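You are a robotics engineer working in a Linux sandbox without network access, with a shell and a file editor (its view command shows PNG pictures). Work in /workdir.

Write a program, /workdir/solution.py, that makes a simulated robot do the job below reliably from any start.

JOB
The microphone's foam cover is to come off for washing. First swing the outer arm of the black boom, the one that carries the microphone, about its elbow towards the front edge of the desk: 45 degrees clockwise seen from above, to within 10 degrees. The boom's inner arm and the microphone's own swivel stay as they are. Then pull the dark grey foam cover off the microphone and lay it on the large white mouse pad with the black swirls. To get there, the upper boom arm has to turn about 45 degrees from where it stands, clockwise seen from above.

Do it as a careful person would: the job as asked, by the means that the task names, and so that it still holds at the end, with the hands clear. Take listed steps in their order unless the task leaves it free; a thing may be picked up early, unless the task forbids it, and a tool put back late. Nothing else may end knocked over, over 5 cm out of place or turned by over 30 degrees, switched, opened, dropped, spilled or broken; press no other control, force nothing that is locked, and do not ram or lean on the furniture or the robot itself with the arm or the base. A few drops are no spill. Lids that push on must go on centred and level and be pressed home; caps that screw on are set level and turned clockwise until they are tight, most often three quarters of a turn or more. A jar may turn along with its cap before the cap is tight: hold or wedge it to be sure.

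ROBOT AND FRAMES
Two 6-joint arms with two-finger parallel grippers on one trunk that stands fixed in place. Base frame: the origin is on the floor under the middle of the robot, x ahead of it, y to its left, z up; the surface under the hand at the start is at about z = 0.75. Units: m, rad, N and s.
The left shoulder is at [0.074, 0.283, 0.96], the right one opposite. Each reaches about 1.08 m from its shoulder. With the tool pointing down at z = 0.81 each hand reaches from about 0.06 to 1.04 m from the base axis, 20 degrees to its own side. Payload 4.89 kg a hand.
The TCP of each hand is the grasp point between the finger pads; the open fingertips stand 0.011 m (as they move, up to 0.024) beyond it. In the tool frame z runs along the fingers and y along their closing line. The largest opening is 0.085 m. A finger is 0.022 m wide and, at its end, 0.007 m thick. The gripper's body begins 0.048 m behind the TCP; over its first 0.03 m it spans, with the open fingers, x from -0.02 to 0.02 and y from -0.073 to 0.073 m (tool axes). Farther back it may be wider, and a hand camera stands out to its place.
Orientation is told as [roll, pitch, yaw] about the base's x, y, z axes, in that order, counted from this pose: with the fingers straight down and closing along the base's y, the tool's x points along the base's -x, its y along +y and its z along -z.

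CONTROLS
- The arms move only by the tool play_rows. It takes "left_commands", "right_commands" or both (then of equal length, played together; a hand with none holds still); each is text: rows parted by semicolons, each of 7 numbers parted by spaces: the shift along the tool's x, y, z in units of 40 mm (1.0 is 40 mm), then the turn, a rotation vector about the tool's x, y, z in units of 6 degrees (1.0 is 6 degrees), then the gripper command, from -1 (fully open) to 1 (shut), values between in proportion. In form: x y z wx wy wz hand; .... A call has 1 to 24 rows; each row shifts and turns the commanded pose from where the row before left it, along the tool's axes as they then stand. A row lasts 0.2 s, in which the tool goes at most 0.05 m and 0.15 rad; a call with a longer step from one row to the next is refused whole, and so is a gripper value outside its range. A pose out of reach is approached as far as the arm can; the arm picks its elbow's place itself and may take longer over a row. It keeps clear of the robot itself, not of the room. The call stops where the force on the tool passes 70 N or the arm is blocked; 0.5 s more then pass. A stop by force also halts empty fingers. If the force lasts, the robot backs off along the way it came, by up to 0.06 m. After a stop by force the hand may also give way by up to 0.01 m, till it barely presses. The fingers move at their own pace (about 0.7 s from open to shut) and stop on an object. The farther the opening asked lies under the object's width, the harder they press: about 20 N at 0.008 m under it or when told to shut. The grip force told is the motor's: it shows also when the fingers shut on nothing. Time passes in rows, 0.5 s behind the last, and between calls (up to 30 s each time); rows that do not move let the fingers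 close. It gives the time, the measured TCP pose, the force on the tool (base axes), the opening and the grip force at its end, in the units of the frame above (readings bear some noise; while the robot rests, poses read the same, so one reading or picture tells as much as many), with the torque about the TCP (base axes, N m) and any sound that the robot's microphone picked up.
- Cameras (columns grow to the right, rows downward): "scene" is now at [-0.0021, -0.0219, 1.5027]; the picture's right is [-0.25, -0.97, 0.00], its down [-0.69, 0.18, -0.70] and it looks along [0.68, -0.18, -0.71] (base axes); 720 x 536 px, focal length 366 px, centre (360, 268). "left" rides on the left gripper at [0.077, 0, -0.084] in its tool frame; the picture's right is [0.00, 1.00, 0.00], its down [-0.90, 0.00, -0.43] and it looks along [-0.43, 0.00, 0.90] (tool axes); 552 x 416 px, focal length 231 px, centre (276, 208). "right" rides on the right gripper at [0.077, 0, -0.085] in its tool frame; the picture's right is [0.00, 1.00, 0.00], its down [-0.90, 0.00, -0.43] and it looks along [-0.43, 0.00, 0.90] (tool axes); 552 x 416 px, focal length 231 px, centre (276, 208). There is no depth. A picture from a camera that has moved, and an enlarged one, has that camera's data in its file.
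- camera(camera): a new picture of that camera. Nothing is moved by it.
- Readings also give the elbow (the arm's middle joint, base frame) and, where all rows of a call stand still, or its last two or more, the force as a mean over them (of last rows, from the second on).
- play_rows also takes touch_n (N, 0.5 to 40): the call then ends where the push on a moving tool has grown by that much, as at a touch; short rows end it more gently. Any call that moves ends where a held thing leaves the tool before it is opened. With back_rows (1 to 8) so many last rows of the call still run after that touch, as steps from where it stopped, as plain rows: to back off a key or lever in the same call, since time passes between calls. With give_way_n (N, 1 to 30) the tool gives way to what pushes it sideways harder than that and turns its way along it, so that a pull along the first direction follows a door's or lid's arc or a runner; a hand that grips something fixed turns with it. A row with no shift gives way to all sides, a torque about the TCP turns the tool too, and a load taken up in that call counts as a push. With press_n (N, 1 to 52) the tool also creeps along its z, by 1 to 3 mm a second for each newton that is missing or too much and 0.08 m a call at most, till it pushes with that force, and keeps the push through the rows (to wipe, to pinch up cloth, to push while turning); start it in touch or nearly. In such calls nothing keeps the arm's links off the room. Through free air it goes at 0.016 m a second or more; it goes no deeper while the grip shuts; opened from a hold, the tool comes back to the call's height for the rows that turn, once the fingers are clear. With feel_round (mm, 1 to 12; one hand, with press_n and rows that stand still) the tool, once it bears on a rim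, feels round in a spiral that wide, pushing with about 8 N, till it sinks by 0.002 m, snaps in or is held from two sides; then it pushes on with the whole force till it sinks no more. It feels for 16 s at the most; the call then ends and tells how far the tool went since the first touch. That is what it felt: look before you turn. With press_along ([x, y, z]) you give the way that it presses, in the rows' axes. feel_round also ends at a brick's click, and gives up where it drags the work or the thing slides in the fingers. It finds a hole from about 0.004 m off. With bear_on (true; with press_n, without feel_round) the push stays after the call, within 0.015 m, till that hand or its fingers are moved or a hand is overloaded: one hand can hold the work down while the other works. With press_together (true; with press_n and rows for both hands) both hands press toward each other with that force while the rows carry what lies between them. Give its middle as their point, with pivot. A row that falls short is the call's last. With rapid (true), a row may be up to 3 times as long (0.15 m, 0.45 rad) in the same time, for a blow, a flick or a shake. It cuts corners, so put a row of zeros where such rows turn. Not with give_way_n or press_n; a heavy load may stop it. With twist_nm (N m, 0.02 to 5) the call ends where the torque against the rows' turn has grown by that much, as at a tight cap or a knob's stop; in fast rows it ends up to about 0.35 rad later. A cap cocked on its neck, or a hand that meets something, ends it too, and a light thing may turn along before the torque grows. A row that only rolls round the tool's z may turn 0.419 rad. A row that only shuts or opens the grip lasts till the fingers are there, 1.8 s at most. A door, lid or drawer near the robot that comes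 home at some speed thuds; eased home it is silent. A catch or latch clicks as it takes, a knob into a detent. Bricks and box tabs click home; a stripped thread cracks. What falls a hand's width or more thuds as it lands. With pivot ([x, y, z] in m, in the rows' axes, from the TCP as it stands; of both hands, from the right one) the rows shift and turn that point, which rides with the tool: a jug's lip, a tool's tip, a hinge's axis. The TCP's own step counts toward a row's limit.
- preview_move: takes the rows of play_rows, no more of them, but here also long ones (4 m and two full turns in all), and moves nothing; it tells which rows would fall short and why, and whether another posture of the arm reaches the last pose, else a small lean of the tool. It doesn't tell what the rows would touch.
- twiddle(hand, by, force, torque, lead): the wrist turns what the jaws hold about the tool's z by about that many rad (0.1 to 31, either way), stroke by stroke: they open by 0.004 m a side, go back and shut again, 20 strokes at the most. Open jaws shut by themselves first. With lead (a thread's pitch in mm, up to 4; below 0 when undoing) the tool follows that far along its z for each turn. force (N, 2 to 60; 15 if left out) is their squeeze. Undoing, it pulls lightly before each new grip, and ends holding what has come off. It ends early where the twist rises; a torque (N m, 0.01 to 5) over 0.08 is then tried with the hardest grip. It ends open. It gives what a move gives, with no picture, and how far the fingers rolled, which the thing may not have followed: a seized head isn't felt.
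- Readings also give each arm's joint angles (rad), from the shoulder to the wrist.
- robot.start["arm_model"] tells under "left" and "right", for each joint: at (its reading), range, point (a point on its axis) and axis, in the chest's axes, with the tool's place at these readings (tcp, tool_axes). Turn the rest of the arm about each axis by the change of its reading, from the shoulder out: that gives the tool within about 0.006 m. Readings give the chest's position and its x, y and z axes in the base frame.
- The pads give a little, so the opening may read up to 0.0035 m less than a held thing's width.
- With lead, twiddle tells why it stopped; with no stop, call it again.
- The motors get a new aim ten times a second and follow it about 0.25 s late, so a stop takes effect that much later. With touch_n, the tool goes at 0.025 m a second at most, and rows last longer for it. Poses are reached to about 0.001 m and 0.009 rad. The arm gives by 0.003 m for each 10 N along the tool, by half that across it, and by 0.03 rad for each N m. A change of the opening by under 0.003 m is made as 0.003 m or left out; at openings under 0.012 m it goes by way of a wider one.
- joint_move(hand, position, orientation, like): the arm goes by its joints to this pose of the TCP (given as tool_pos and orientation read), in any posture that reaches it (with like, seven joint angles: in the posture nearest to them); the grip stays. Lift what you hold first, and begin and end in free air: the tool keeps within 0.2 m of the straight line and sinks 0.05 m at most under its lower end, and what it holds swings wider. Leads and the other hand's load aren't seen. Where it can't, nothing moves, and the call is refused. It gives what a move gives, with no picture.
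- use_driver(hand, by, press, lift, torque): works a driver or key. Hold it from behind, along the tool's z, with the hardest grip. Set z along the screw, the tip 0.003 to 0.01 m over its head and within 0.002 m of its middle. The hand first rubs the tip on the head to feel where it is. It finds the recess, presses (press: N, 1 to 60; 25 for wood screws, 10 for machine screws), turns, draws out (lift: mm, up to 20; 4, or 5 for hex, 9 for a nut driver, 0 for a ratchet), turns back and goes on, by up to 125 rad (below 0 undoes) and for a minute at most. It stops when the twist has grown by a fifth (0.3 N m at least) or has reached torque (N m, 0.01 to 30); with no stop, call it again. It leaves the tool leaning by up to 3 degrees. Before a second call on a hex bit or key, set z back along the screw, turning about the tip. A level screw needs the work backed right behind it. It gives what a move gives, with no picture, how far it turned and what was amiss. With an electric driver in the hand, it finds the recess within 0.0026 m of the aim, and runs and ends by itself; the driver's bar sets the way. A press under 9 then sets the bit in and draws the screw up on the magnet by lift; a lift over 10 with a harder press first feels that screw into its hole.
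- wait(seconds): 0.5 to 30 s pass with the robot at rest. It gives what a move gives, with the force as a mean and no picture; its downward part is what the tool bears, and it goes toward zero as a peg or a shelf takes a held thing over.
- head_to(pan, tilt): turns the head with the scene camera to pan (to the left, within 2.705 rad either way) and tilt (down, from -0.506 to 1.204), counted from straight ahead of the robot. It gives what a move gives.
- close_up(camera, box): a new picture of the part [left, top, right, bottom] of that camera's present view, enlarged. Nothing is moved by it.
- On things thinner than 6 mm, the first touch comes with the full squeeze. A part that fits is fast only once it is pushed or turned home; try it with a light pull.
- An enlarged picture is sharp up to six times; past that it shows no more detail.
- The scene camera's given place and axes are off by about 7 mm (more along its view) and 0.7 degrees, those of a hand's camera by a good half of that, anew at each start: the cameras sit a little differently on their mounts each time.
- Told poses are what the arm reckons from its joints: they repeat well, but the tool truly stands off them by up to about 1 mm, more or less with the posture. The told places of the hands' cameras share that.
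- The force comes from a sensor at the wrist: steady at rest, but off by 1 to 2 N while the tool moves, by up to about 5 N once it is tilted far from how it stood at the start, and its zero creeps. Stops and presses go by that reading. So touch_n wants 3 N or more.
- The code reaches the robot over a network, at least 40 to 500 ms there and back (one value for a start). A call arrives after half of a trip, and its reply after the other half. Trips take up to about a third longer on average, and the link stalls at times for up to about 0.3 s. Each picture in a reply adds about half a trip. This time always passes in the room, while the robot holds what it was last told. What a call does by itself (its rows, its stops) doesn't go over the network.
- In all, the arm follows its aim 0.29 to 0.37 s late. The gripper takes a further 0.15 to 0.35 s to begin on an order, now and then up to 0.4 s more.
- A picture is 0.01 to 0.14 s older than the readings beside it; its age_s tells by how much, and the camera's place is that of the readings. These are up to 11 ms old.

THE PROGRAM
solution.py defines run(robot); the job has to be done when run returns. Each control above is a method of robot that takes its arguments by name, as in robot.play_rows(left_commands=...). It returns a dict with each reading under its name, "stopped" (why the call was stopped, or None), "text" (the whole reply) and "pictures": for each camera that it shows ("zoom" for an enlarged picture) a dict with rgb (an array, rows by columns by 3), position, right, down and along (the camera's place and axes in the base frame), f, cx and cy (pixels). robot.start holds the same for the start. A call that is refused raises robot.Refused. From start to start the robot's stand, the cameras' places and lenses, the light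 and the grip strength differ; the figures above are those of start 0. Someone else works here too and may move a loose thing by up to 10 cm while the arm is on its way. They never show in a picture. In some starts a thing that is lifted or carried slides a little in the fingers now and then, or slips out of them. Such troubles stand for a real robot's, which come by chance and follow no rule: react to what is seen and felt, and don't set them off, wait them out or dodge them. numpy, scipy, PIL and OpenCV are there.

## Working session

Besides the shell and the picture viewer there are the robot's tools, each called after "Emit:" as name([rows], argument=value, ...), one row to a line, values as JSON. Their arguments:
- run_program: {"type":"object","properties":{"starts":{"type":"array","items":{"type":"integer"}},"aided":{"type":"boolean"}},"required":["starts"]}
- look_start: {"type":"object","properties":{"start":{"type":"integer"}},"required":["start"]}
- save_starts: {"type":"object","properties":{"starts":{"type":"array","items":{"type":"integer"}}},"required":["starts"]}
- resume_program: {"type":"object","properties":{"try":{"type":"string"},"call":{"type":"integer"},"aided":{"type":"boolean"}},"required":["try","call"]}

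Start 0 reads:
t: 0.0
left_tool_pos: [0.5028, 0.3318, 1.2059]
left_orientation: [0.0, 0.0, 0.0]
left_contact_force: [0.0, 0.0, 0.0]
left_wrist_torque: [0.0, 0.0, 0.0]
left_gripper_width: 0.0852
left_finger_force: 0.0
left_joint angles: [-0.105, -0.131, 0.0, 1.531, 1.401, 1.571, -0.105]
left_elbow: [0.006, 0.4071, 1.3809]
right_tool_pos: [0.3789, -0.0823, 1.2287]
right_orientation: [0.0, 0.002, 0.0]
right_contact_force: [0.0, 0.0, 0.0]
right_wrist_torque: [0.0, 0.0, 0.0]
right_gripper_width: 0.0852
right_finger_force: 0.0
right_joint angles: [0.522, -0.087, 0.0, 1.435, 1.346, 1.569, 0.522]
right_elbow: [0.0243, -0.432, 1.3828]
chest position: [-0.0001, -0.0, 0.9601]
chest axes: [[1.0, -0.0002, 0.0], [0.0002, 1.0, 0.0], [0.0, 0.0, 1.0]]
head pan, tilt: [-0.257, 0.792]
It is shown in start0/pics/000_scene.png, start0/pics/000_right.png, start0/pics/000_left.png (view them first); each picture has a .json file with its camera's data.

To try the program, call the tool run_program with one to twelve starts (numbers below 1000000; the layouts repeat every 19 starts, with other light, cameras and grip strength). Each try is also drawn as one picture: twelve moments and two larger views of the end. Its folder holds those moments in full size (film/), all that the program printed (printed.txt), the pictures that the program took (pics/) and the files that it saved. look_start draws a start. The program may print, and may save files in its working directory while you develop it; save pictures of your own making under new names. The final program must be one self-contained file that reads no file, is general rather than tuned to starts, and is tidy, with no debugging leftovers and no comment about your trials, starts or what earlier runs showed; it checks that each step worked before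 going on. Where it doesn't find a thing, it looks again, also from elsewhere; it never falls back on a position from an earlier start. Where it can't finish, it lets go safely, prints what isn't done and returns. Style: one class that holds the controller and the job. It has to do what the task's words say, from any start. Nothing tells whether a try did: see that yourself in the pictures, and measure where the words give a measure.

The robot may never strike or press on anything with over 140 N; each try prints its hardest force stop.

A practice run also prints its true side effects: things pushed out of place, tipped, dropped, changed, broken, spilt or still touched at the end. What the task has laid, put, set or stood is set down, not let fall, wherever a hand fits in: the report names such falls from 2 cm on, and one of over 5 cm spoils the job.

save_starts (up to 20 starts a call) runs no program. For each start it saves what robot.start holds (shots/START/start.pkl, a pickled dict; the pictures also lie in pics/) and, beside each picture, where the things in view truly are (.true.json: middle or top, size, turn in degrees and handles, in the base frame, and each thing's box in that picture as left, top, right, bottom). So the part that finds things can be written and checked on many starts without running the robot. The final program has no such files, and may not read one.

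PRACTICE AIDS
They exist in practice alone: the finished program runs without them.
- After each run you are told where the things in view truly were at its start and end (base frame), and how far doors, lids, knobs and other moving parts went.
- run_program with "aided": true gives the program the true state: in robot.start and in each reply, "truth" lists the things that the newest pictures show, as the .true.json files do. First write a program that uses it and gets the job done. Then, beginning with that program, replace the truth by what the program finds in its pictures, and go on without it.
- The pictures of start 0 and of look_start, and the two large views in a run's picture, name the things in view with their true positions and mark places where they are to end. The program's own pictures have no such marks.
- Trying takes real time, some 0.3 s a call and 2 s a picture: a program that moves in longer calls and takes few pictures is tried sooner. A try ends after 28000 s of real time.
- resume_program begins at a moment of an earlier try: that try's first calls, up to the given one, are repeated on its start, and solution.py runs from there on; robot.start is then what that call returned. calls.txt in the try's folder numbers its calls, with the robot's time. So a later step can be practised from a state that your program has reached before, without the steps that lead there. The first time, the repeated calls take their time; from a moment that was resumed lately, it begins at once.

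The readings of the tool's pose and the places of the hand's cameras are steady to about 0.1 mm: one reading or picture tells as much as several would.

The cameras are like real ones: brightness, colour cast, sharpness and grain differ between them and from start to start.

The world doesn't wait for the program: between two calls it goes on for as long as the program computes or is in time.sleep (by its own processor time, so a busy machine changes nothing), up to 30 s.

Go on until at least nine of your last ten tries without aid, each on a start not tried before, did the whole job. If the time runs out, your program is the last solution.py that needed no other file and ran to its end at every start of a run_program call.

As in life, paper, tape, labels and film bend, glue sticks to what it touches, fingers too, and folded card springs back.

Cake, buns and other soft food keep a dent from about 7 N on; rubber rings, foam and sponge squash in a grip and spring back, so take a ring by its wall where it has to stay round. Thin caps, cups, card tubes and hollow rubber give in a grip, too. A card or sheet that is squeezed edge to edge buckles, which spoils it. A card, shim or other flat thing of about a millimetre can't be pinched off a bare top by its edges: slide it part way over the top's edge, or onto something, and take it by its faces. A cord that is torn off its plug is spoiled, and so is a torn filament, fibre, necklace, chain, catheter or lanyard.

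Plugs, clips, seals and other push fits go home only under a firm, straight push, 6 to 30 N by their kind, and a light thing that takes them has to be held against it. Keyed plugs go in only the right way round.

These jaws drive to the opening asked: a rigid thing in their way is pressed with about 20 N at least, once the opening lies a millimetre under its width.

```bash
cd /workdir; ls -laR . | head -50; cat start0/pics/*.json; nproc; free -g; python3 -V; pip list 2>/dev/null
```

```text
.:
total 16
drwxr-xr-x  4 agent agent 4096 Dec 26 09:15 .
drwxr-xr-x 22 root  root  4096 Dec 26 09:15 ..
drwxr-xr-x  2 agent agent 4096 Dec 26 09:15 pics
drwxr-xr-x  3 agent agent 4096 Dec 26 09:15 start0

./pics:
total 8
drwxr-xr-x 2 agent agent 4096 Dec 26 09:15 .
drwxr-xr-x 4 agent agent 4096 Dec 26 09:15 ..

./start0:
total 12
drwxr-xr-x 3 agent agent 4096 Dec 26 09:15 .
drwxr-xr-x 4 agent agent 4096 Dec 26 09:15 ..
drwxr-xr-x 2 agent agent 4096 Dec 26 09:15 pics

./start0/pics:
total 1312
drwxr-xr-x 2 agent agent   4096 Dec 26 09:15 .
drwxr-xr-x 3 agent agent   4096 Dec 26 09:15 ..
-rw-r--r-- 1 agent agent    191 Jan  1  1970 000_left.json
-rw-r--r-- 1 agent agent 361164 Jan  1  1970 000_left.png
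-rw-r--r-- 1 agent agent    196 Jan  1  1970 000_right.json
-rw-r--r-- 1 agent agent 310717 Jan  1  1970 000_right.png
-rw-r--r-- 1 agent agent    200 Jan  1  1970 000_scene.json
-rw-r--r-- 1 agent agent 643362 Jan  1  1970 000_scene.png
{"position": [0.4252, 0.3323, 1.2899], "right": [0.001, 1.0, 0.0005], "down": [0.9025, -0.0012, 0.4305], "along": [0.4305, 0.0, -0.9025], "f": 231.2, "cx": 276.0, "cy": 208.0, "age_s": 0.023}{"position": [0.3017, -0.0826, 1.3133], "right": [0.0015, 1.0, 0.0009], "down": [0.9032, -0.0017, 0.4291], "along": [0.4291, 0.0002, -0.9032], "f": 231.2, "cx": 276.0, "cy": 208.0, "age_s": 0.021}{"position": [-0.0021, -0.0219, 1.5027], "right": [-0.2536, -0.9673, 0.0], "down": [-0.6891, 0.1807, -0.7018], "along": [0.6788, -0.178, -0.7124], "f": 365.5, "cx": 360.0, "cy": 268.0, "age_s": 0.039}2
               total        used        free      shared  buff/cache   available
Mem:               3           0           3           0           0           3
Swap:              0           0           0
Python 3.13.15
```

View /workdir/start0/pics/000_scene.png

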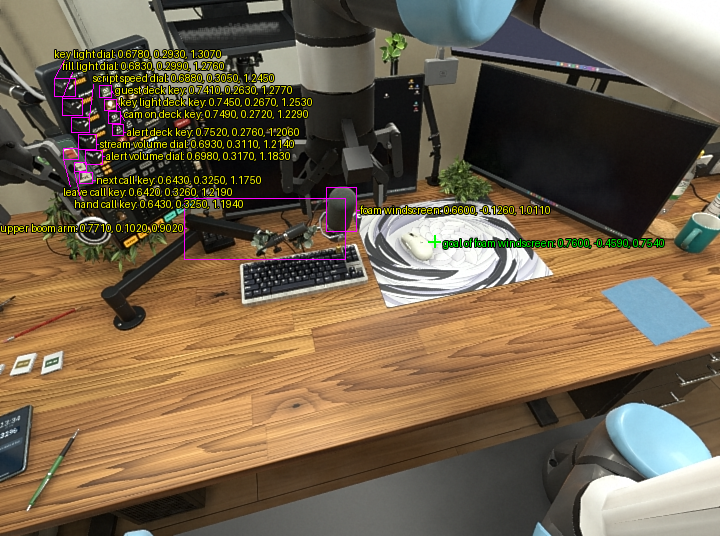

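View /workdir/start0/pics/000_right.png

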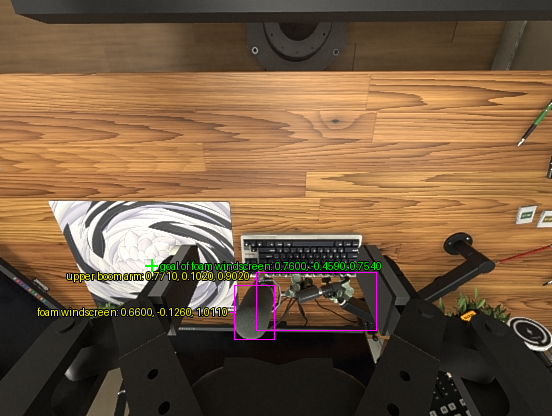

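View /workdir/start0/pics/000_left.png

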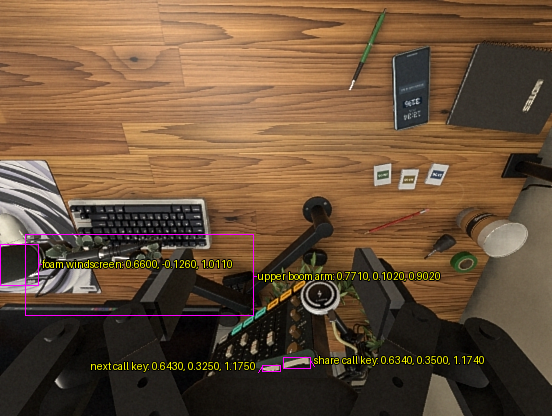

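Emit:
save_starts(starts=[0,1,2,3,4,5,6,7,8,9,10,11,12,13,14,15,16,17,18])

```text
shots/0: start.pkl, pics/000_scene.true.json, pics/000_right.true.json, pics/000_left.true.json
shots/1: start.pkl, pics/000_scene.true.json, pics/000_right.true.json, pics/000_left.true.json
shots/2: start.pkl, pics/000_scene.true.json, pics/000_right.true.json, pics/000_left.true.json
shots/3: start.pkl, pics/000_scene.true.json, pics/000_right.true.json, pics/000_left.true.json
shots/4: start.pkl, pics/000_scene.true.json, pics/000_right.true.json, pics/000_left.true.json
shots/5: start.pkl, pics/000_scene.true.json, pics/000_right.true.json, pics/000_left.true.json
shots/6: start.pkl, pics/000_scene.true.json, pics/000_right.true.json, pics/000_left.true.json
shots/7: start.pkl, pics/000_scene.true.json, pics/000_right.true.json, pics/000_left.true.json
shots/8: start.pkl, pics/000_scene.true.json, pics/000_right.true.json, pics/000_left.true.json
shots/9: start.pkl, pics/000_scene.true.json, pics/000_right.true.json, pics/000_left.true.json
shots/10: start.pkl, pics/000_scene.true.json, pics/000_right.true.json, pics/000_left.true.json
shots/11: start.pkl, pics/000_scene.true.json, pics/000_right.true.json, pics/000_left.true.json
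shots/12: start.pkl, pics/000_scene.true.json, pics/000_right.true.json, pics/000_left.true.json
shots/13: start.pkl, pics/000_scene.true.json, pics/000_right.true.json, pics/000_left.true.json
shots/14: start.pkl, pics/000_scene.true.json, pics/000_right.true.json, pics/000_left.true.json
shots/15: start.pkl, pics/000_scene.true.json, pics/000_right.true.json, pics/000_left.true.json
shots/16: start.pkl, pics/000_scene.true.json, pics/000_right.true.json, pics/000_left.true.json
shots/17: start.pkl, pics/000_scene.true.json, pics/000_right.true.json, pics/000_left.true.json
shots/18: start.pkl, pics/000_scene.true.json, pics/000_right.true.json, pics/000_left.true.json
```

```bash
cd /workdir; ls -R shots/0; cat shots/0/pics/000_scene.true.json; echo; python3 -c "
import pickle
s=pickle.load(open('shots/0/start.pkl','rb'))
for k,v in s.items():
    if k=='pictures':
        for c,p in v.items(): print(c,{a:(b if a!='rgb' else b.shape) for a,b in p.items()})
    else: print(k,':',v)
"; python3 -c "import cv2,scipy,numpy,PIL;print(cv2.__version__,scipy.__version__,numpy.__version__,PIL.__version__)"; python3 -c "import matplotlib"; python3 -c "import sklearn"; python3 -c "import torch"; which gcc
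```

```text
shots/0:
pics
start.pkl

shots/0/pics:
000_left.json
000_left.png
000_left.true.json
000_right.json
000_right.png
000_right.true.json
000_scene.json
000_scene.png
000_scene.true.json
{"time_s": 0.0, "things": [{"name": "upper boom arm", "centre": [0.771, 0.102, 0.902], "handles": [[0.816, 0.166, 0.89]], "moves": "turns", "axis": [0.0, 0.0, -1.0], "pivot": [0.881, 0.257, 0.881], "now": 0.0, "shut_open": [0.0, 60.0], "box": [184, 198, 345, 259]}, {"name": "foam windscreen", "centre": [0.66, -0.126, 1.011], "size": [0.061, 0.058, 0.11], "yaw": -88.0, "tilt": 25, "foot_top_z": [0.947, 1.075], "box": [326, 187, 356, 231]}, {"name": "mouse pad surface", "top": [0.76, -0.459, 0.754], "size": [0.49, 0.42], "yaw": -90.0}, {"name": "share call key", "centre": [0.634, 0.35, 1.174], "handles": [[0.632, 0.35, 1.174]], "moves": "slides", "axis": [0.94, 0.34, 0.0], "now": -0.0, "shut_open": [0.0, 0.002]}, {"name": "leave call key", "centre": [0.642, 0.326, 1.219], "handles": [[0.641, 0.325, 1.219]], "moves": "slides", "axis": [0.94, 0.34, 0.0], "now": -0.0, "shut_open": [0.0, 0.002], "box": [63, 148, 78, 159]}, {"name": "hand call key", "centre": [0.643, 0.325, 1.194], "handles": [[0.641, 0.325, 1.194]], "moves": "slides", "axis": [0.94, 0.34, 0.0], "now": -0.0, "shut_open": [0.0, 0.002], "box": [74, 162, 86, 171]}, {"name": "next call key", "centre": [0.643, 0.325, 1.175], "handles": [[0.641, 0.324, 1.175]], "moves": "slides", "axis": [0.94, 0.34, 0.0], "now": -0.0, "shut_open": [0.0, 0.002], "box": [79, 172, 92, 183]}, {"name": "script speed dial", "centre": [0.688, 0.305, 1.245], "handles": [[0.687, 0.303, 1.245]], "moves": "turns", "axis": [0.59, 0.77, 0.24], "pivot": [0.693, 0.311, 1.247], "now": 200.0, "shut_open": [0.0, 270.0], "box": [71, 117, 89, 132]}, {"name": "stream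 volume dial", "centre": [0.693, 0.311, 1.214], "handles": [[0.692, 0.309, 1.214]], "moves": "turns", "axis": [0.59, 0.77, 0.24], "pivot": [0.698, 0.317, 1.216], "now": 200.0, "shut_open": [0.0, 270.0], "box": [78, 134, 96, 149]}, {"name": "fill light dial", "centre": [0.683, 0.299, 1.276], "handles": [[0.682, 0.297, 1.276]], "moves": "turns", "axis": [0.59, 0.77, 0.24], "pivot": [0.688, 0.305, 1.278], "now": 200.0, "shut_open": [0.0, 270.0], "box": [62, 98, 82, 115]}, {"name": "alert volume dial", "centre": [0.698, 0.317, 1.183], "handles": [[0.697, 0.315, 1.183]], "moves": "turns", "axis": [0.59, 0.77, 0.24], "pivot": [0.703, 0.323, 1.185], "now": 200.0, "shut_open": [0.0, 270.0], "box": [85, 150, 102, 164]}, {"name": "key light dial", "centre": [0.678, 0.293, 1.307], "handles": [[0.677, 0.291, 1.307]], "moves": "turns", "axis": [0.59, 0.77, 0.24], "pivot": [0.683, 0.299, 1.309], "now": 200.0, "shut_open": [0.0, 270.0], "box": [54, 78, 75, 96]}, {"name": "cam on deck key", "centre": [0.749, 0.272, 1.229], "handles": [[0.748, 0.27, 1.229]], "moves": "slides", "axis": [0.59, 0.77, 0.24], "now": -0.0, "shut_open": [0.0, 0.002], "box": [108, 111, 120, 123]}, {"name": "key light deck key", "centre": [0.745, 0.267, 1.253], "handles": [[0.744, 0.266, 1.253]], "moves": "slides", "axis": [0.59, 0.77, 0.24], "now": -0.0, "shut_open": [0.0, 0.002], "box": [104, 99, 116, 110]}, {"name": "alert deck key", "centre": [0.752, 0.276, 1.206], "handles": [[0.751, 0.275, 1.205]], "moves": "slides", "axis": [0.59, 0.77, 0.24], "now": -0.0, "shut_open": [0.0, 0.002], "box": [112, 124, 123, 135]}, {"name": "guest deck key", "centre": [0.741, 0.263, 1.277], "handles": [[0.74, 0.261, 1.277]], "moves": "slides", "axis": [0.59, 0.77, 0.24], "now": -0.0, "shut_open": [0.0, 0.002], "box": [99, 85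, 111, 97]}]}
stopped : None
text : t: 0.0
left_tool_pos: [0.5028, 0.3318, 1.2059]
left_orientation: [0.0, 0.0, 0.0]
left_contact_force: [0.0, 0.0, 0.0]
left_wrist_torque: [0.0, 0.0, 0.0]
left_gripper_width: 0.0852
left_finger_force: 0.0
left_joint angles: [-0.105, -0.131, 0.0, 1.531, 1.401, 1.571, -0.105]
left_elbow: [0.006, 0.4071, 1.3809]
right_tool_pos: [0.3789, -0.0823, 1.2287]
right_orientation: [0.0, 0.002, 0.0]
right_contact_force: [0.0, 0.0, 0.0]
right_wrist_torque: [0.0, 0.0, 0.0]
right_gripper_width: 0.0852
right_finger_force: 0.0
right_joint angles: [0.522, -0.087, 0.0, 1.435, 1.346, 1.569, 0.522]
right_elbow: [0.0243, -0.432, 1.3828]
chest position: [-0.0001, -0.0, 0.9601]
chest axes: [[1.0, -0.0002, 0.0], [0.0002, 1.0, 0.0], [0.0, 0.0, 1.0]]
head pan, tilt: [-0.257, 0.792]
t : 0.0
left_tool_pos : [0.5028, 0.3318, 1.2059]
left_orientation : [0.0, 0.0, 0.0]
left_contact_force : [0.0, 0.0, 0.0]
left_wrist_torque : [0.0, 0.0, 0.0]
left_gripper_width : 0.0852
left_finger_force : 0.0
left_joint angles : [-0.105, -0.131, 0.0, 1.531, 1.401, 1.571, -0.105]
left_elbow : [0.006, 0.4071, 1.3809]
right_tool_pos : [0.3789, -0.0823, 1.2287]
right_orientation : [0.0, 0.002, 0.0]
right_contact_force : [0.0, 0.0, 0.0]
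right_wrist_torque : [0.0, 0.0, 0.0]
right_gripper_width : 0.0852
right_finger_force : 0.0
right_joint angles : [0.522, -0.087, 0.0, 1.435, 1.346, 1.569, 0.522]
right_elbow : [0.0243, -0.432, 1.3828]
chest position : [-0.0001, -0.0, 0.9601]
chest axes : [[1.0, -0.0002, 0.0], [0.0002, 1.0, 0.0], [0.0, 0.0, 1.0]]
head pan, tilt : [-0.257, 0.792]
scene {'position': array([-0.0021, -0.0219,  1.5027]), 'right': array([-0.2536, -0.9673,  0.    ]), 'down': array([-0.6891,  0.1807, -0.7018]), 'along': array([ 0.6788, -0.178 , -0.7124]), 'f': 365.5, 'cx': 360.0, 'cy': 268.0, 'age_s': 0.039, 'rgb': (536, 720, 3)}
right {'position': array([ 0.3017, -0.0826,  1.3133]), 'right': array([1.5e-03, 1.0e+00, 9.0e-04]), 'down': array([ 0.9032, -0.0017,  0.4291]), 'along': array([ 4.291e-01,  2.000e-04, -9.032e-01]), 'f': 231.2, 'cx': 276.0, 'cy': 208.0, 'age_s': 0.021, 'rgb': (416, 552, 3)}
left {'position': array([0.4252, 0.3323, 1.2899]), 'right': array([1.e-03, 1.e+00, 5.e-04]), 'down': array([ 0.9025, -0.0012,  0.4305]), 'along': array([ 0.4305,  0.    , -0.9025]), 'f': 231.2, 'cx': 276.0, 'cy': 208.0, 'age_s': 0.023, 'rgb': (416, 552, 3)}
arm_model : {'left': {'at': [-0.10489, -0.13073, 0.0, 1.531, 1.40098, 1.5708, -0.10489], 'range': [[-2.96706, 2.96706], [-1.65806, 1.95477], [0.0, 0.0], [0.03491, 2.86234], [-1.15192, 4.76475], [-2.96706, 2.96706], [-3.05433, 3.05433]], 'point': [[0.06, 0.42, 0.0], [0.0744, 0.2828, 0.0], [0.0744, 0.2828, 0.0], [0.0056, 0.4072, 0.4214], [0.3898, 0.4477, 0.4879], [0.4031, 0.3214, 0.4879], [0.5026, 0.3318, 0.3879]], 'axis': [[0.0, 0.0, -1.0], [-0.1047, 0.9945, 0.0], [0.0, 0.0, 0.0], [-0.1047, 0.9945, 0.0], [0.1047, -0.9945, 0.0], [0.9945, 0.1047, 0.0006], [-0.0006, -0.0001, 1.0]], 'slides': [False, False, False, False, False, False, False], 'tcp': [0.5027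, 0.3319, 0.2459], 'tool_axes': [[-1.0, 0.0, -0.0006], [0.0, 1.0, 0.0001], [0.0006, 0.0001, -1.0]]}, 'right': {'at': [0.52116, -0.08779, 0.0, 1.43379, 1.34547, 1.56957, 0.52185], 'range': [[-2.96706, 2.96706], [-1.65806, 1.95477], [0.0, 0.0], [0.03491, 2.86234], [-1.15192, 4.76475], [-2.96706, 2.96706], [-3.05433, 3.05433]], 'point': [[0.06, -0.42, 0.0], [-0.0087, -0.3003, 0.0], [-0.0087, -0.3003, 0.0], [0.0242, -0.4325, 0.4234], [0.3556, -0.2422, 0.5107], [0.2924, -0.1321, 0.5107], [0.379, -0.0822, 0.4107]], 'axis': [[0.0, 0.0, 1.0], [-0.4979, 0.8672, 0.0], [0.0, 0.0, 0.0], [-0.4979, 0.8672, 0.0], [0.4979, -0.8672, 0.0], [-0.8672, -0.4979, 0.0005], [-0.001, 0.0007, -1.0]], 'slides': [False, False, False, False, False, False, False], 'tcp': [0.3789, -0.0821, 0.2686], 'tool_axes': [[-1.0, 0.0006, 0.001], [0.0006, 1.0, 0.0007], [-0.001, 0.0007, -1.0]]}}
4.12.0 1.16.1 2.3.5 12.3.0Traceback (most recent call last):
  File "<string>", line 1, in <module>
    import matplotlib
ModuleNotFoundError: No module named 'matplotlib'
Traceback (most recent call last):
  File "<string>", line 1, in <module>
    import sklearn
ModuleNotFoundError: No module named 'sklearn'
Traceback (most recent call last):
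  File "<string>", line 1, in <module>
    import torch
ModuleNotFoundError: No module named 'torch'
which: no gcc in (/usr/local/sbin:/usr/local/bin:/usr/sbin:/usr/bin:/sbin:/bin)
```

```bash
cd /workdir; cat > summ.py <<'E'
import pickle,json,numpy as np
from PIL import Image
ims=[]
for i in range(19):
    s=pickle.load(open(f'shots/{i}/start.pkl','rb'))
    T={}
    for c in ['scene','left','right']:
        for t in json.load(open(f'shots/{i}/pics/000_{c}.true.json'))['things']: T[t['name']]=t
    print(i,'L',s['left_tool_pos'],s['left_orientation'],'R',s['right_tool_pos'],s['right_orientation'],s['head pan, tilt'],s['chest position'], s['pictures']['scene']['f'],s['pictures']['right']['f'])
    for n in T:
        if 'key' in n or 'dial' in n: continue
        print('    ',{k:v for k,v in T[n].items() if k not in('box','moves','axis')})
    print('    ',T.get('key light dial',{}).get('centre'), T.get('share call key',{}).get('centre'))
    ims.append(s['pictures']['scene']['rgb'])
for k in range(0,19,4):
    g=ims[k:k+4]
    while len(g)<4: g.append(np.zeros_like(g[0]))
    Image.fromarray(np.vstack([np.hstack(g[:2]),np.hstack(g[2:])])).save(f'pics/sheet{k}.png')
E
python3 summ.py
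```

```text
0 L [0.5028, 0.3318, 1.2059] [0.0, 0.0, 0.0] R [0.3789, -0.0823, 1.2287] [0.0, 0.002, 0.0] [-0.257, 0.792] [-0.0001, -0.0, 0.9601] 365.5 231.2
     {'name': 'upper boom arm', 'centre': [0.771, 0.102, 0.902], 'handles': [[0.816, 0.166, 0.89]], 'pivot': [0.881, 0.257, 0.881], 'now': 0.0, 'shut_open': [0.0, 60.0]}
     {'name': 'foam windscreen', 'centre': [0.66, -0.126, 1.011], 'size': [0.061, 0.058, 0.11], 'yaw': -88.0, 'tilt': 25, 'foot_top_z': [0.947, 1.075]}
     {'name': 'mouse pad surface', 'top': [0.76, -0.459, 0.754], 'size': [0.49, 0.42], 'yaw': -90.0}
     [0.678, 0.293, 1.307] [0.634, 0.35, 1.174]
1 L [0.4569, 0.4295, 1.2747] [0.0, 0.0, 0.0] R [0.4745, -0.0213, 1.1458] [-0.002, 0.002, 0.0] [-0.134, 0.674] [0.0003, 0.0003, 0.9599] 306.9 231.2
     {'name': 'upper boom arm', 'centre': [0.721, 0.202, 0.902], 'handles': [[0.766, 0.266, 0.89]], 'pivot': [0.832, 0.357, 0.881], 'now': 0.0, 'shut_open': [0.0, 60.0]}
     {'name': 'foam windscreen', 'centre': [0.61, -0.026, 1.011], 'size': [0.061, 0.058, 0.11], 'yaw': -88.0, 'tilt': 25, 'foot_top_z': [0.947, 1.075]}
     {'name': 'mouse pad surface', 'top': [0.71, -0.359, 0.754], 'size': [0.49, 0.42], 'yaw': -90.0}
     [0.628, 0.393, 1.307] [0.584, 0.45, 1.174]
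2 L [0.4677, 0.3096, 1.1851] [0.0, -0.002, 0.0] R [0.3811, -0.0708, 1.263] [0.0, 0.002, 0.0] [-0.145, 0.637] [0.0, -0.0, 0.9599] 341.0 231.2
     {'name': 'upper boom arm', 'centre': [0.721, 0.152, 0.902], 'handles': [[0.766, 0.216, 0.89]], 'pivot': [0.831, 0.308, 0.881], 'now': 0.0, 'shut_open': [0.0, 60.0]}
     {'name': 'foam windscreen', 'centre': [0.61, -0.075, 1.011], 'size': [0.061, 0.058, 0.11], 'yaw': -88.0, 'tilt': 25, 'foot_top_z': [0.947, 1.075]}
     {'name': 'mouse pad surface', 'top': [0.71, -0.409, 0.754], 'size': [0.49, 0.42], 'yaw': -90.0}
     [0.628, 0.343, 1.307] None
3 L [0.4643, 0.3138, 1.2011] [-0.002, -0.002, -0.002] R [0.3684, -0.1198, 1.2745] [0.002, 0.002, 0.0] [-0.195, 0.803] [0.0001, 0.0001, 0.9601] 354.7 231.2
     {'name': 'upper boom arm', 'centre': [0.771, 0.102, 0.902], 'handles': [[0.816, 0.166, 0.89]], 'pivot': [0.881, 0.257, 0.881], 'now': 0.0, 'shut_open': [0.0, 60.0]}
     {'name': 'foam windscreen', 'centre': [0.66, -0.126, 1.011], 'size': [0.061, 0.058, 0.11], 'yaw': -88.0, 'tilt': 25, 'foot_top_z': [0.947, 1.075]}
     {'name': 'mouse pad surface', 'top': [0.76, -0.459, 0.754], 'size': [0.49, 0.42], 'yaw': -90.0}
     [0.678, 0.293, 1.307] None
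4 L [0.4628, 0.3161, 1.1778] [0.0, 0.0, -0.002] R [0.3868, -0.0263, 1.1997] [0.0, -0.002, 0.0] [-0.002, 0.902] [-0.0001, -0.0002, 0.9599] 292.9 231.2
     {'name': 'upper boom arm', 'centre': [0.721, 0.202, 0.902], 'handles': [[0.766, 0.266, 0.89]], 'pivot': [0.832, 0.357, 0.881], 'now': 0.0, 'shut_open': [0.0, 60.0]}
     {'name': 'foam windscreen', 'centre': [0.61, -0.026, 1.011], 'size': [0.061, 0.058, 0.11], 'yaw': -88.0, 'tilt': 25, 'foot_top_z': [0.947, 1.075]}
     {'name': 'mouse pad surface', 'top': [0.71, -0.359, 0.754], 'size': [0.49, 0.42], 'yaw': -90.0}
     None [0.584, 0.45, 1.174]
5 L [0.4851, 0.2809, 1.2222] [0.0, -0.002, 0.0] R [0.3823, -0.0661, 1.2244] [0.002, 0.0, 0.0] [-0.066, 0.894] [0.0001, -0.0001, 0.9601] 285.0 231.2
     {'name': 'upper boom arm', 'centre': [0.721, 0.152, 0.902], 'handles': [[0.766, 0.216, 0.89]], 'pivot': [0.831, 0.307, 0.881], 'now': 0.0, 'shut_open': [0.0, 60.0]}
     {'name': 'foam windscreen', 'centre': [0.61, -0.076, 1.011], 'size': [0.061, 0.058, 0.11], 'yaw': -88.0, 'tilt': 25, 'foot_top_z': [0.947, 1.075]}
     {'name': 'mouse pad surface', 'top': [0.71, -0.409, 0.754], 'size': [0.49, 0.42], 'yaw': -90.0}
     None None
6 L [0.5105, 0.455, 1.1755] [0.0, 0.0, 0.0] R [0.3839, -0.056, 1.2731] [0.0, 0.0, 0.0] [-0.079, 0.826] [-0.0001, -0.0001, 0.9601] 330.8 231.2
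     {'name': 'upper boom arm', 'centre': [0.721, 0.202, 0.902], 'handles': [[0.766, 0.266, 0.89]], 'pivot': [0.832, 0.357, 0.881], 'now': 0.0, 'shut_open': [0.0, 60.0]}
     {'name': 'foam windscreen', 'centre': [0.61, -0.026, 1.011], 'size': [0.061, 0.058, 0.11], 'yaw': -88.0, 'tilt': 25, 'foot_top_z': [0.947, 1.075]}
     {'name': 'mouse pad surface', 'top': [0.71, -0.359, 0.754], 'size': [0.49, 0.42], 'yaw': -90.0}
     [0.628, 0.393, 1.307] [0.584, 0.45, 1.174]
7 L [0.4877, 0.277, 1.1911] [0.0, -0.004, -0.005] R [0.4568, -0.1271, 1.216] [0.002, -0.002, 0.0] [-0.068, 0.604] [-0.0, 0.0, 0.9602] 281.4 231.2
     {'name': 'upper boom arm', 'centre': [0.721, 0.152, 0.902], 'handles': [[0.766, 0.216, 0.89]], 'pivot': [0.831, 0.307, 0.881], 'now': 0.0, 'shut_open': [0.0, 60.0]}
     {'name': 'foam windscreen', 'centre': [0.61, -0.076, 1.011], 'size': [0.061, 0.058, 0.11], 'yaw': -88.0, 'tilt': 25, 'foot_top_z': [0.947, 1.075]}
     {'name': 'mouse pad surface', 'top': [0.71, -0.409, 0.754], 'size': [0.49, 0.42], 'yaw': -90.0}
     None None
8 L [0.4148, 0.3771, 1.2699] [0.0, 0.0, 0.0] R [0.3821, -0.0689, 1.2159] [0.0, 0.0, 0.0] [-0.08, 0.581] [-0.0001, -0.0001, 0.9599] 272.1 231.2
     {'name': 'upper boom arm', 'centre': [0.721, 0.202, 0.902], 'handles': [[0.766, 0.266, 0.89]], 'pivot': [0.832, 0.357, 0.881], 'now': 0.0, 'shut_open': [0.0, 60.0]}
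     {'name': 'foam windscreen', 'centre': [0.61, -0.026, 1.011], 'size': [0.061, 0.058, 0.11], 'yaw': -88.0, 'tilt': 25, 'foot_top_z': [0.947, 1.075]}
     {'name': 'mouse pad surface', 'top': [0.71, -0.359, 0.754], 'size': [0.49, 0.42], 'yaw': -90.0}
     [0.628, 0.393, 1.307] [0.584, 0.45, 1.174]
9 L [0.4687, 0.3074, 1.1833] [0.002, -0.002, 0.0] R [0.3818, -0.0711, 1.24] [0.0, 0.0, 0.0] [-0.175, 0.668] [-0.0001, -0.0001, 0.9598] 372.3 231.2
     {'name': 'upper boom arm', 'centre': [0.721, 0.152, 0.902], 'handles': [[0.766, 0.216, 0.89]], 'pivot': [0.831, 0.308, 0.881], 'now': 0.0, 'shut_open': [0.0, 60.0]}
     {'name': 'foam windscreen', 'centre': [0.61, -0.075, 1.011], 'size': [0.061, 0.058, 0.11], 'yaw': -88.0, 'tilt': 25, 'foot_top_z': [0.947, 1.075]}
     {'name': 'mouse pad surface', 'top': [0.71, -0.409, 0.754], 'size': [0.49, 0.42], 'yaw': -90.0}
     [0.628, 0.343, 1.307] [0.583, 0.4, 1.174]
10 L [0.4772, 0.3576, 1.1885] [0.0, 0.0, 0.0] R [0.3849, -0.0492, 1.2458] [0.0, 0.0, 0.0] [-0.101, 0.859] [-0.0, 0.0, 0.96] 338.3 231.2
     {'name': 'upper boom arm', 'centre': [0.721, 0.202, 0.902], 'handles': [[0.766, 0.266, 0.89]], 'pivot': [0.832, 0.357, 0.881], 'now': 0.0, 'shut_open': [0.0, 60.0]}
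     {'name': 'foam windscreen', 'centre': [0.61, -0.026, 1.011], 'size': [0.061, 0.058, 0.11], 'yaw': -88.0, 'tilt': 25, 'foot_top_z': [0.947, 1.075]}
     {'name': 'mouse pad surface', 'top': [0.71, -0.359, 0.754], 'size': [0.49, 0.42], 'yaw': -90.0}
     [0.628, 0.393, 1.307] [0.584, 0.45, 1.174]
11 L [0.5538, 0.4081, 1.196] [0.0, -0.002, 0.0] R [0.3857, -0.0443, 1.2213] [0.0, -0.002, 0.0] [-0.08, 0.773] [0.0002, 0.0, 0.9601] 279.7 231.2
     {'name': 'upper boom arm', 'centre': [0.721, 0.152, 0.902], 'handles': [[0.766, 0.216, 0.89]], 'pivot': [0.831, 0.307, 0.881], 'now': 0.0, 'shut_open': [0.0, 60.0]}
     {'name': 'foam windscreen', 'centre': [0.61, -0.076, 1.011], 'size': [0.061, 0.058, 0.11], 'yaw': -88.0, 'tilt': 25, 'foot_top_z': [0.947, 1.075]}
     {'name': 'mouse pad surface', 'top': [0.71, -0.409, 0.754], 'size': [0.49, 0.42], 'yaw': -90.0}
     [0.628, 0.343, 1.307] [0.584, 0.4, 1.174]
12 L [0.4961, 0.4088, 1.2017] [0.0, 0.0, 0.0] R [0.3817, -0.0709, 1.2208] [0.0, 0.0, 0.0] [-0.059, 0.855] [-0.0001, 0.0, 0.9603] 288.5 231.2
     {'name': 'upper boom arm', 'centre': [0.721, 0.152, 0.902], 'handles': [[0.766, 0.216, 0.89]], 'pivot': [0.831, 0.307, 0.881], 'now': 0.0, 'shut_open': [0.0, 60.0]}
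     {'name': 'foam windscreen', 'centre': [0.61, -0.076, 1.011], 'size': [0.061, 0.058, 0.11], 'yaw': -88.0, 'tilt': 25, 'foot_top_z': [0.947, 1.075]}
     {'name': 'mouse pad surface', 'top': [0.71, -0.409, 0.754], 'size': [0.49, 0.42], 'yaw': -90.0}
     [0.628, 0.343, 1.307] [0.584, 0.4, 1.174]
13 L [0.4055, 0.2463, 1.2672] [0.0, 0.0, -0.002] R [0.3854, -0.0404, 1.2406] [0.0, 0.0, 0.0] [-0.094, 0.744] [0.0001, -0.0002, 0.9601] 286.3 231.2
     {'name': 'upper boom arm', 'centre': [0.721, 0.152, 0.902], 'handles': [[0.766, 0.216, 0.89]], 'pivot': [0.831, 0.307, 0.881], 'now': 0.0, 'shut_open': [0.0, 60.0]}
     {'name': 'foam windscreen', 'centre': [0.61, -0.076, 1.011], 'size': [0.061, 0.058, 0.11], 'yaw': -88.0, 'tilt': 25, 'foot_top_z': [0.947, 1.075]}
     {'name': 'mouse pad surface', 'top': [0.71, -0.409, 0.754], 'size': [0.49, 0.42], 'yaw': -90.0}
     None [0.584, 0.4, 1.174]
14 L [0.4674, 0.3095, 1.2154] [0.0, 0.0, 0.0] R [0.3785, -0.0867, 1.2429] [0.0, 0.0, 0.0] [-0.063, 0.595] [0.0, -0.0, 0.96] 281.1 231.2
     {'name': 'upper boom arm', 'centre': [0.721, 0.152, 0.902], 'handles': [[0.766, 0.216, 0.89]], 'pivot': [0.831, 0.308, 0.881], 'now': 0.0, 'shut_open': [0.0, 60.0]}
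     {'name': 'foam windscreen', 'centre': [0.61, -0.075, 1.011], 'size': [0.061, 0.058, 0.11], 'yaw': -88.0, 'tilt': 25, 'foot_top_z': [0.947, 1.075]}
     {'name': 'mouse pad surface', 'top': [0.71, -0.409, 0.754], 'size': [0.49, 0.42], 'yaw': -90.0}
     [0.628, 0.343, 1.307] [0.583, 0.4, 1.174]
15 L [0.4559, 0.3265, 1.2236] [0.002, 0.0, 0.002] R [0.4672, -0.0813, 1.178] [0.0, 0.0, 0.0] [-0.115, 0.806] [0.0, 0.0001, 0.96] 359.9 231.2
     {'name': 'upper boom arm', 'centre': [0.721, 0.152, 0.902], 'handles': [[0.766, 0.216, 0.89]], 'pivot': [0.831, 0.307, 0.881], 'now': 0.0, 'shut_open': [0.0, 60.0]}
     {'name': 'foam windscreen', 'centre': [0.61, -0.076, 1.011], 'size': [0.061, 0.058, 0.11], 'yaw': -88.0, 'tilt': 25, 'foot_top_z': [0.947, 1.075]}
     {'name': 'mouse pad surface', 'top': [0.71, -0.409, 0.754], 'size': [0.49, 0.42], 'yaw': -90.0}
     [0.628, 0.343, 1.307] [0.584, 0.4, 1.174]
16 L [0.5141, 0.3424, 1.2149] [0.002, 0.002, 0.002] R [0.376, -0.0958, 1.2557] [0.002, 0.0, 0.0] [-0.127, 0.864] [0.0, -0.0001, 0.9601] 325.7 231.2
     {'name': 'upper boom arm', 'centre': [0.721, 0.152, 0.902], 'handles': [[0.766, 0.216, 0.89]], 'pivot': [0.831, 0.308, 0.881], 'now': 0.0, 'shut_open': [0.0, 60.0]}
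     {'name': 'foam windscreen', 'centre': [0.61, -0.075, 1.011], 'size': [0.061, 0.058, 0.11], 'yaw': -88.0, 'tilt': 25, 'foot_top_z': [0.947, 1.075]}
     {'name': 'mouse pad surface', 'top': [0.71, -0.409, 0.754], 'size': [0.49, 0.42], 'yaw': -90.0}
     [0.628, 0.343, 1.307] [0.583, 0.4, 1.174]
17 L [0.4857, 0.2798, 1.1962] [0.0, 0.0, 0.0] R [0.4694, -0.0679, 1.1934] [0.0, 0.0, 0.0] [-0.175, 0.855] [-0.0, -0.0001, 0.96] 367.7 231.2
     {'name': 'upper boom arm', 'centre': [0.721, 0.152, 0.902], 'handles': [[0.766, 0.216, 0.89]], 'pivot': [0.831, 0.307, 0.881], 'now': 0.0, 'shut_open': [0.0, 60.0]}
     {'name': 'foam windscreen', 'centre': [0.61, -0.076, 1.011], 'size': [0.061, 0.058, 0.11], 'yaw': -88.0, 'tilt': 25, 'foot_top_z': [0.947, 1.075]}
     {'name': 'mouse pad surface', 'top': [0.71, -0.409, 0.754], 'size': [0.49, 0.42], 'yaw': -90.0}
     None None
18 L [0.5295, 0.3744, 1.1854] [0.0, 0.0, 0.0] R [0.3773, -0.091, 1.2336] [0.0, 0.0, 0.0] [-0.168, 0.89] [0.0001, 0.0001, 0.9601] 298.5 231.2
     {'name': 'upper boom arm', 'centre': [0.721, 0.152, 0.902], 'handles': [[0.766, 0.216, 0.89]], 'pivot': [0.831, 0.307, 0.881], 'now': 0.0, 'shut_open': [0.0, 60.0]}
     {'name': 'foam windscreen', 'centre': [0.61, -0.076, 1.011], 'size': [0.061, 0.058, 0.11], 'yaw': -88.0, 'tilt': 25, 'foot_top_z': [0.947, 1.075]}
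     {'name': 'mouse pad surface', 'top': [0.71, -0.409, 0.754], 'size': [0.49, 0.42], 'yaw': -90.0}
     [0.628, 0.343, 1.307] [0.584, 0.4, 1.174]
```

View /workdir/pics/sheet0.png

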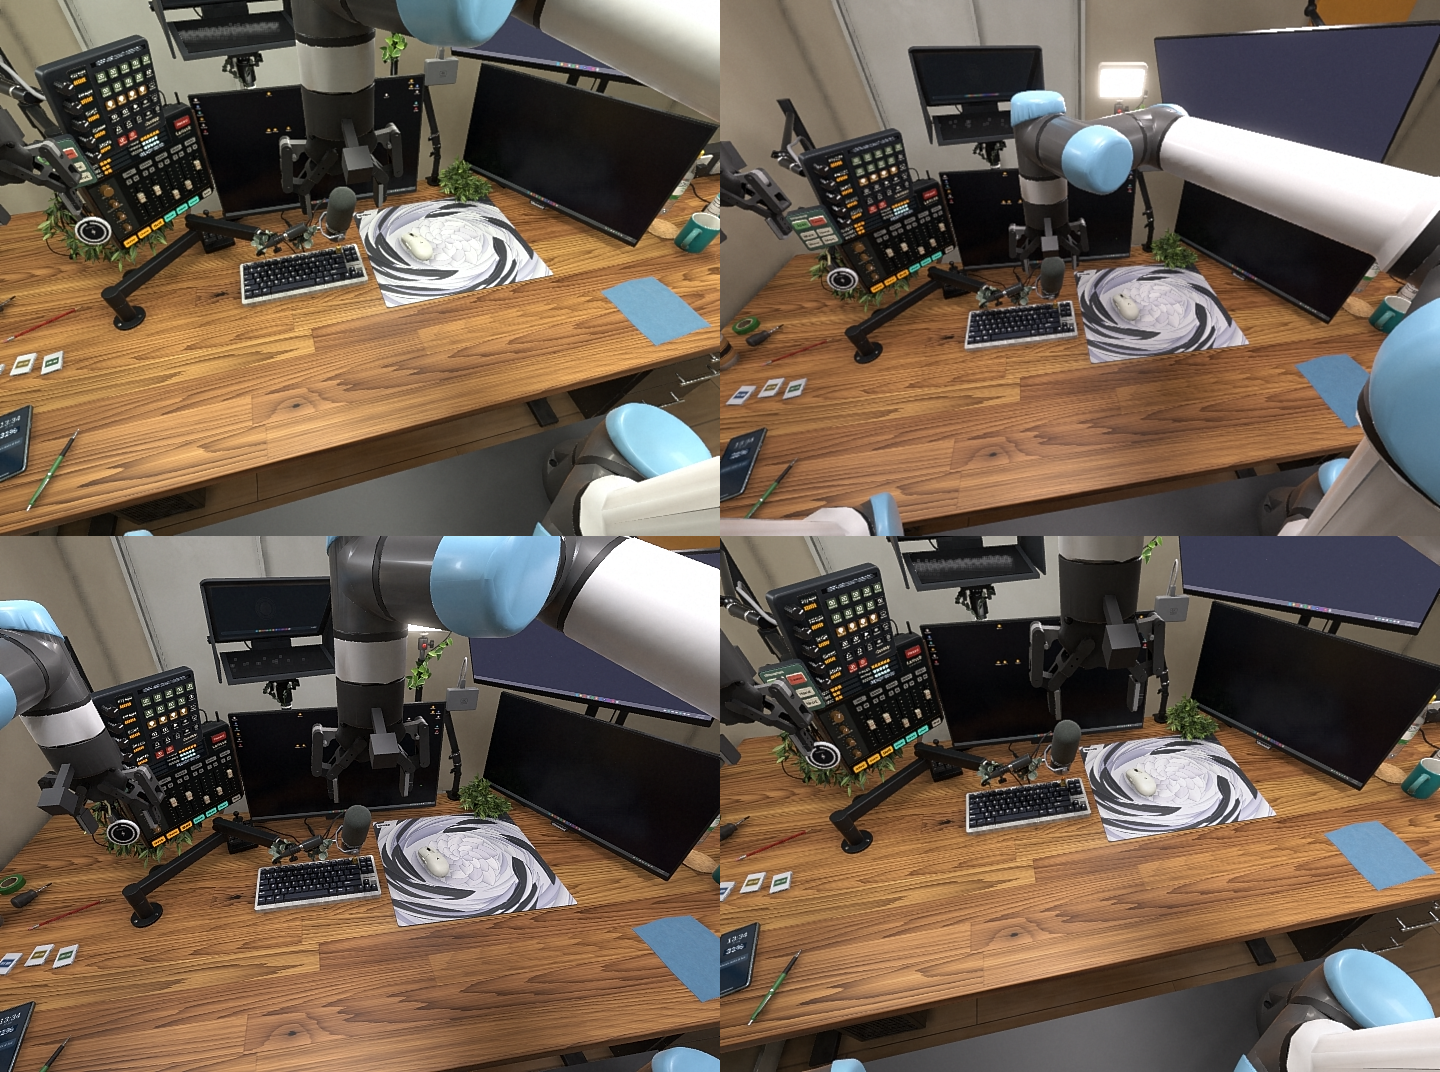

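View /workdir/pics/sheet4.png

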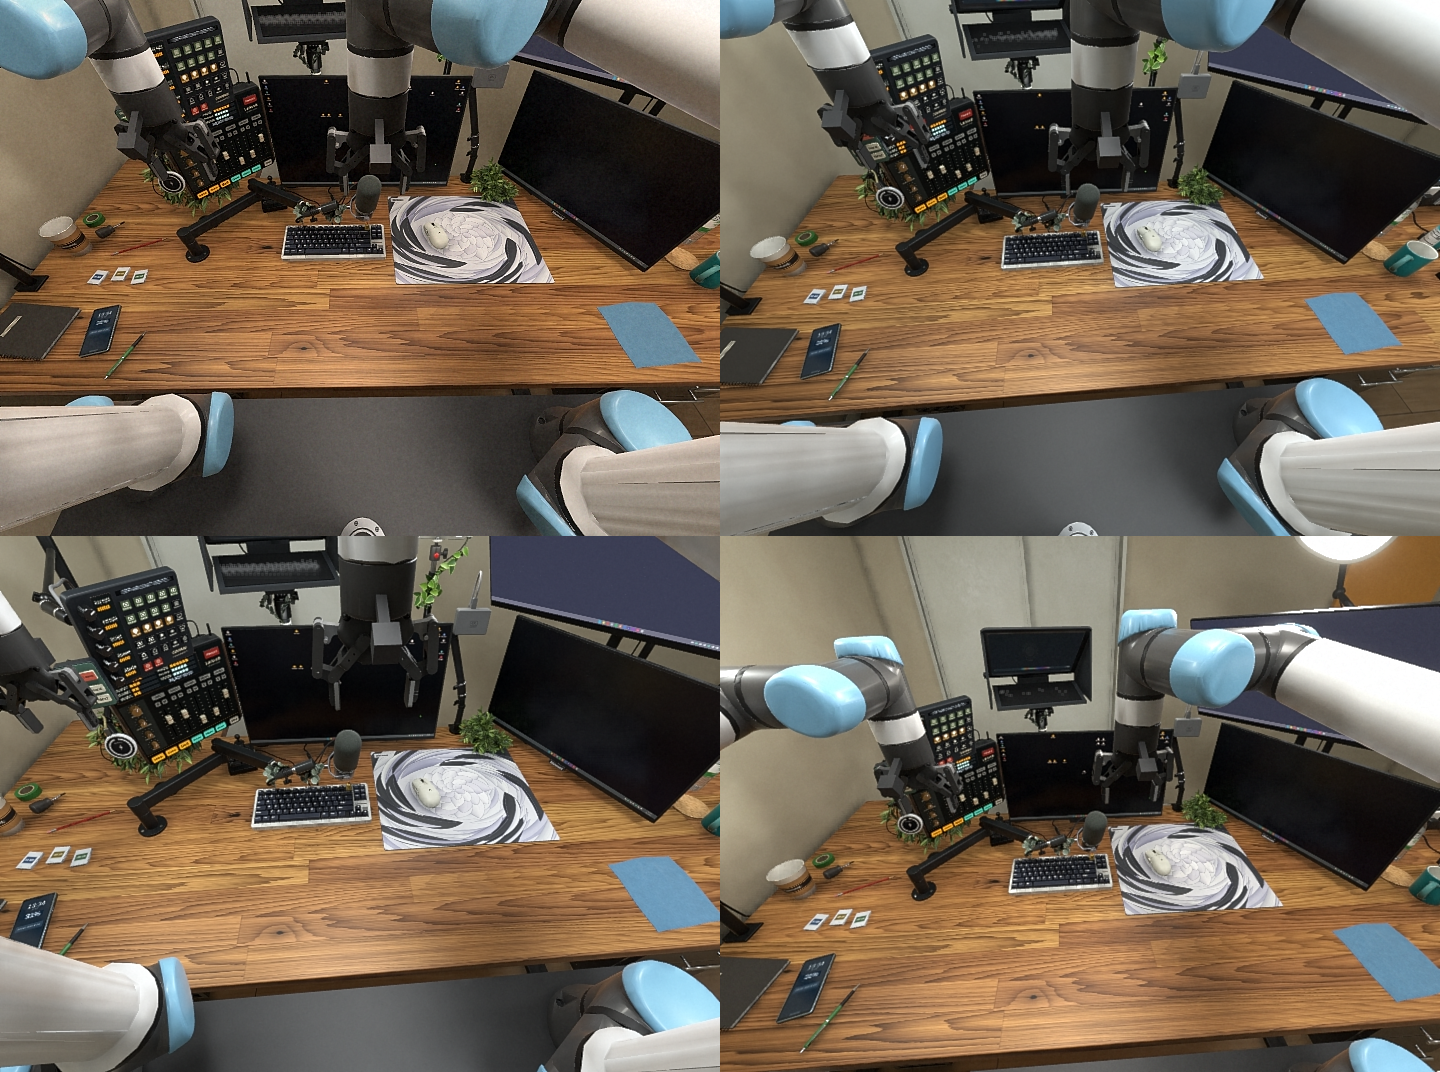

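```bash
cd /workdir; cat > base.py <<'E'
import numpy as np, pickle, cv2
from scipy.spatial.transform import Rotation as Rot
R0=np.diag([-1.,1,-1])
def ori2R(o): return Rot.from_euler('xyz',o).as_matrix()@R0
def R2ori(R): return Rot.from_matrix(R@R0).as_euler('xyz')
def proj(p,X):
    d=np.asarray(X,float)-p['position']
    z=d@p['along']
    return np.stack([p['cx']+p['f']*(d@p['right'])/z,p['cy']+p['f']*(d@p['down'])/z],-1)
class B:
    def __init__(s,robot):
        s.r=robot; s.st=robot.start; s.g={'left':-1,'right':-1}; s.n=0
    def pose(s,h): return np.array(s.st[h+'_tool_pos']),ori2R(s.st[h+'_orientation'])
    def rows(s,p,R,way,g):
        out=[]
        for q,Q in way:
            d=R.T@(q-p)/0.04; w=np.degrees(Rot.from_matrix(R.T@Q).as_rotvec())/6
            out.append(' '.join('%.4f'%v for v in [*d,*w,g])); p,R=q,Q
        return out
    def go(s,h,q,Q=None,step=0.04,astep=0.12,**kw):
        p,R=s.pose(h); q=np.array(q,float)
        if Q is None: Q=R
        rv=Rot.from_matrix(Q@R.T).as_rotvec()
        n=int(max(1,np.ceil(np.linalg.norm(q-p)/step),np.ceil(np.linalg.norm(rv)/astep)))
        way=[(p+(q-p)*k/n,Rot.from_rotvec(rv*k/n).as_matrix()@R) for k in range(1,n+1)]
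        return s.play(h,s.rows(p,R,way,s.g[h]),**kw)
    def play(s,h,rows,**kw):
        for i in range(0,len(rows),24):
            r=s.r.play_rows(**{h+'_commands':'; '.join(rows[i:i+24])},**kw); s.st=r
            if r['stopped']: print('STOP',r['stopped']); break
        s.rep(h)
        return r
    def rep(s,h):
        r=s.st
        print('t',r['t'],h,r[h+'_tool_pos'],r[h+'_orientation'],'F',r[h+'_contact_force'],'T',r[h+'_wrist_torque'],'w',r[h+'_gripper_width'],r[h+'_finger_force'],'J',r[h+'_joint angles'])
    def grip(s,h,g):
        s.g[h]=g
        return s.play(h,['0 0 0 0 0 0 %.3f'%g])
    def keep(s,name,p):
        pickle.dump(p,open(name+'.pkl','wb')); return p
    def cam(s,c,name): return s.keep(name,s.r.camera(camera=c)['pictures'][c])
    def zoom(s,c,box,name): return s.keep(name,s.r.close_up(camera=c,box=[int(v) for v in box])['pictures']['zoom'])
E
cat base.py > solution.py; cat >> solution.py <<'E'
def run(robot):
    b=B(robot)
    r=b.go('right',[0.35,-0.4,1.2])
    print(r['text']); print(r.keys(), r['pictures'].keys())
    b.go('left',[0.35,0.45,1.2])
    r=robot.head_to(pan=0.0,tilt=0.7); print(r['text'],r['pictures'].keys())
    p=b.cam('scene','s0')
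    for n,X,h in [('mic',[0.68,-0.1,0.97],60),('elbow',[0.85,0.22,0.88],60),('mid',[0.77,0.1,0.9],60),('base',[0.65,0.4,0.8],60),('all',[0.72,0.1,0.9],150)]:
        u,v=proj(p,X); z=b.zoom('scene',[u-h,v-h*.75,u+h,v+h*.75],'z_'+n); print({k:(v if k!='rgb' else v.shape) for k,v in z.items()})
    b.go('right',[0.6,-0.02,1.2]); b.cam('right','r0'); b.zoom('right',[138,104,414,312],'r0z')
    b.go('right',[0.66,0.05,1.1]); b.cam('right','r1'); b.zoom('right',[138,104,414,312],'r1z')
    b.go('right',[0.5,0.05,1.1]);
    b.go('right',[0.5,0.0,0.98],ori2R([0,-0.8,0])); b.cam('right','r2'); b.zoom('right',[138,54,414,262],'r2z')
    b.go('right',[0.5,-0.1,0.98],ori2R([0,-0.9,0])); b.cam('right','r3'); b.zoom('right',[138,54,414,262],'r3z')
    b.go('right',[0.6,0.15,0.98],ori2R([0,-0.6,0])); b.cam('right','r4'); b.zoom('right',[138,54,414,262],'r4z')
E
```

```text
(no output)
```

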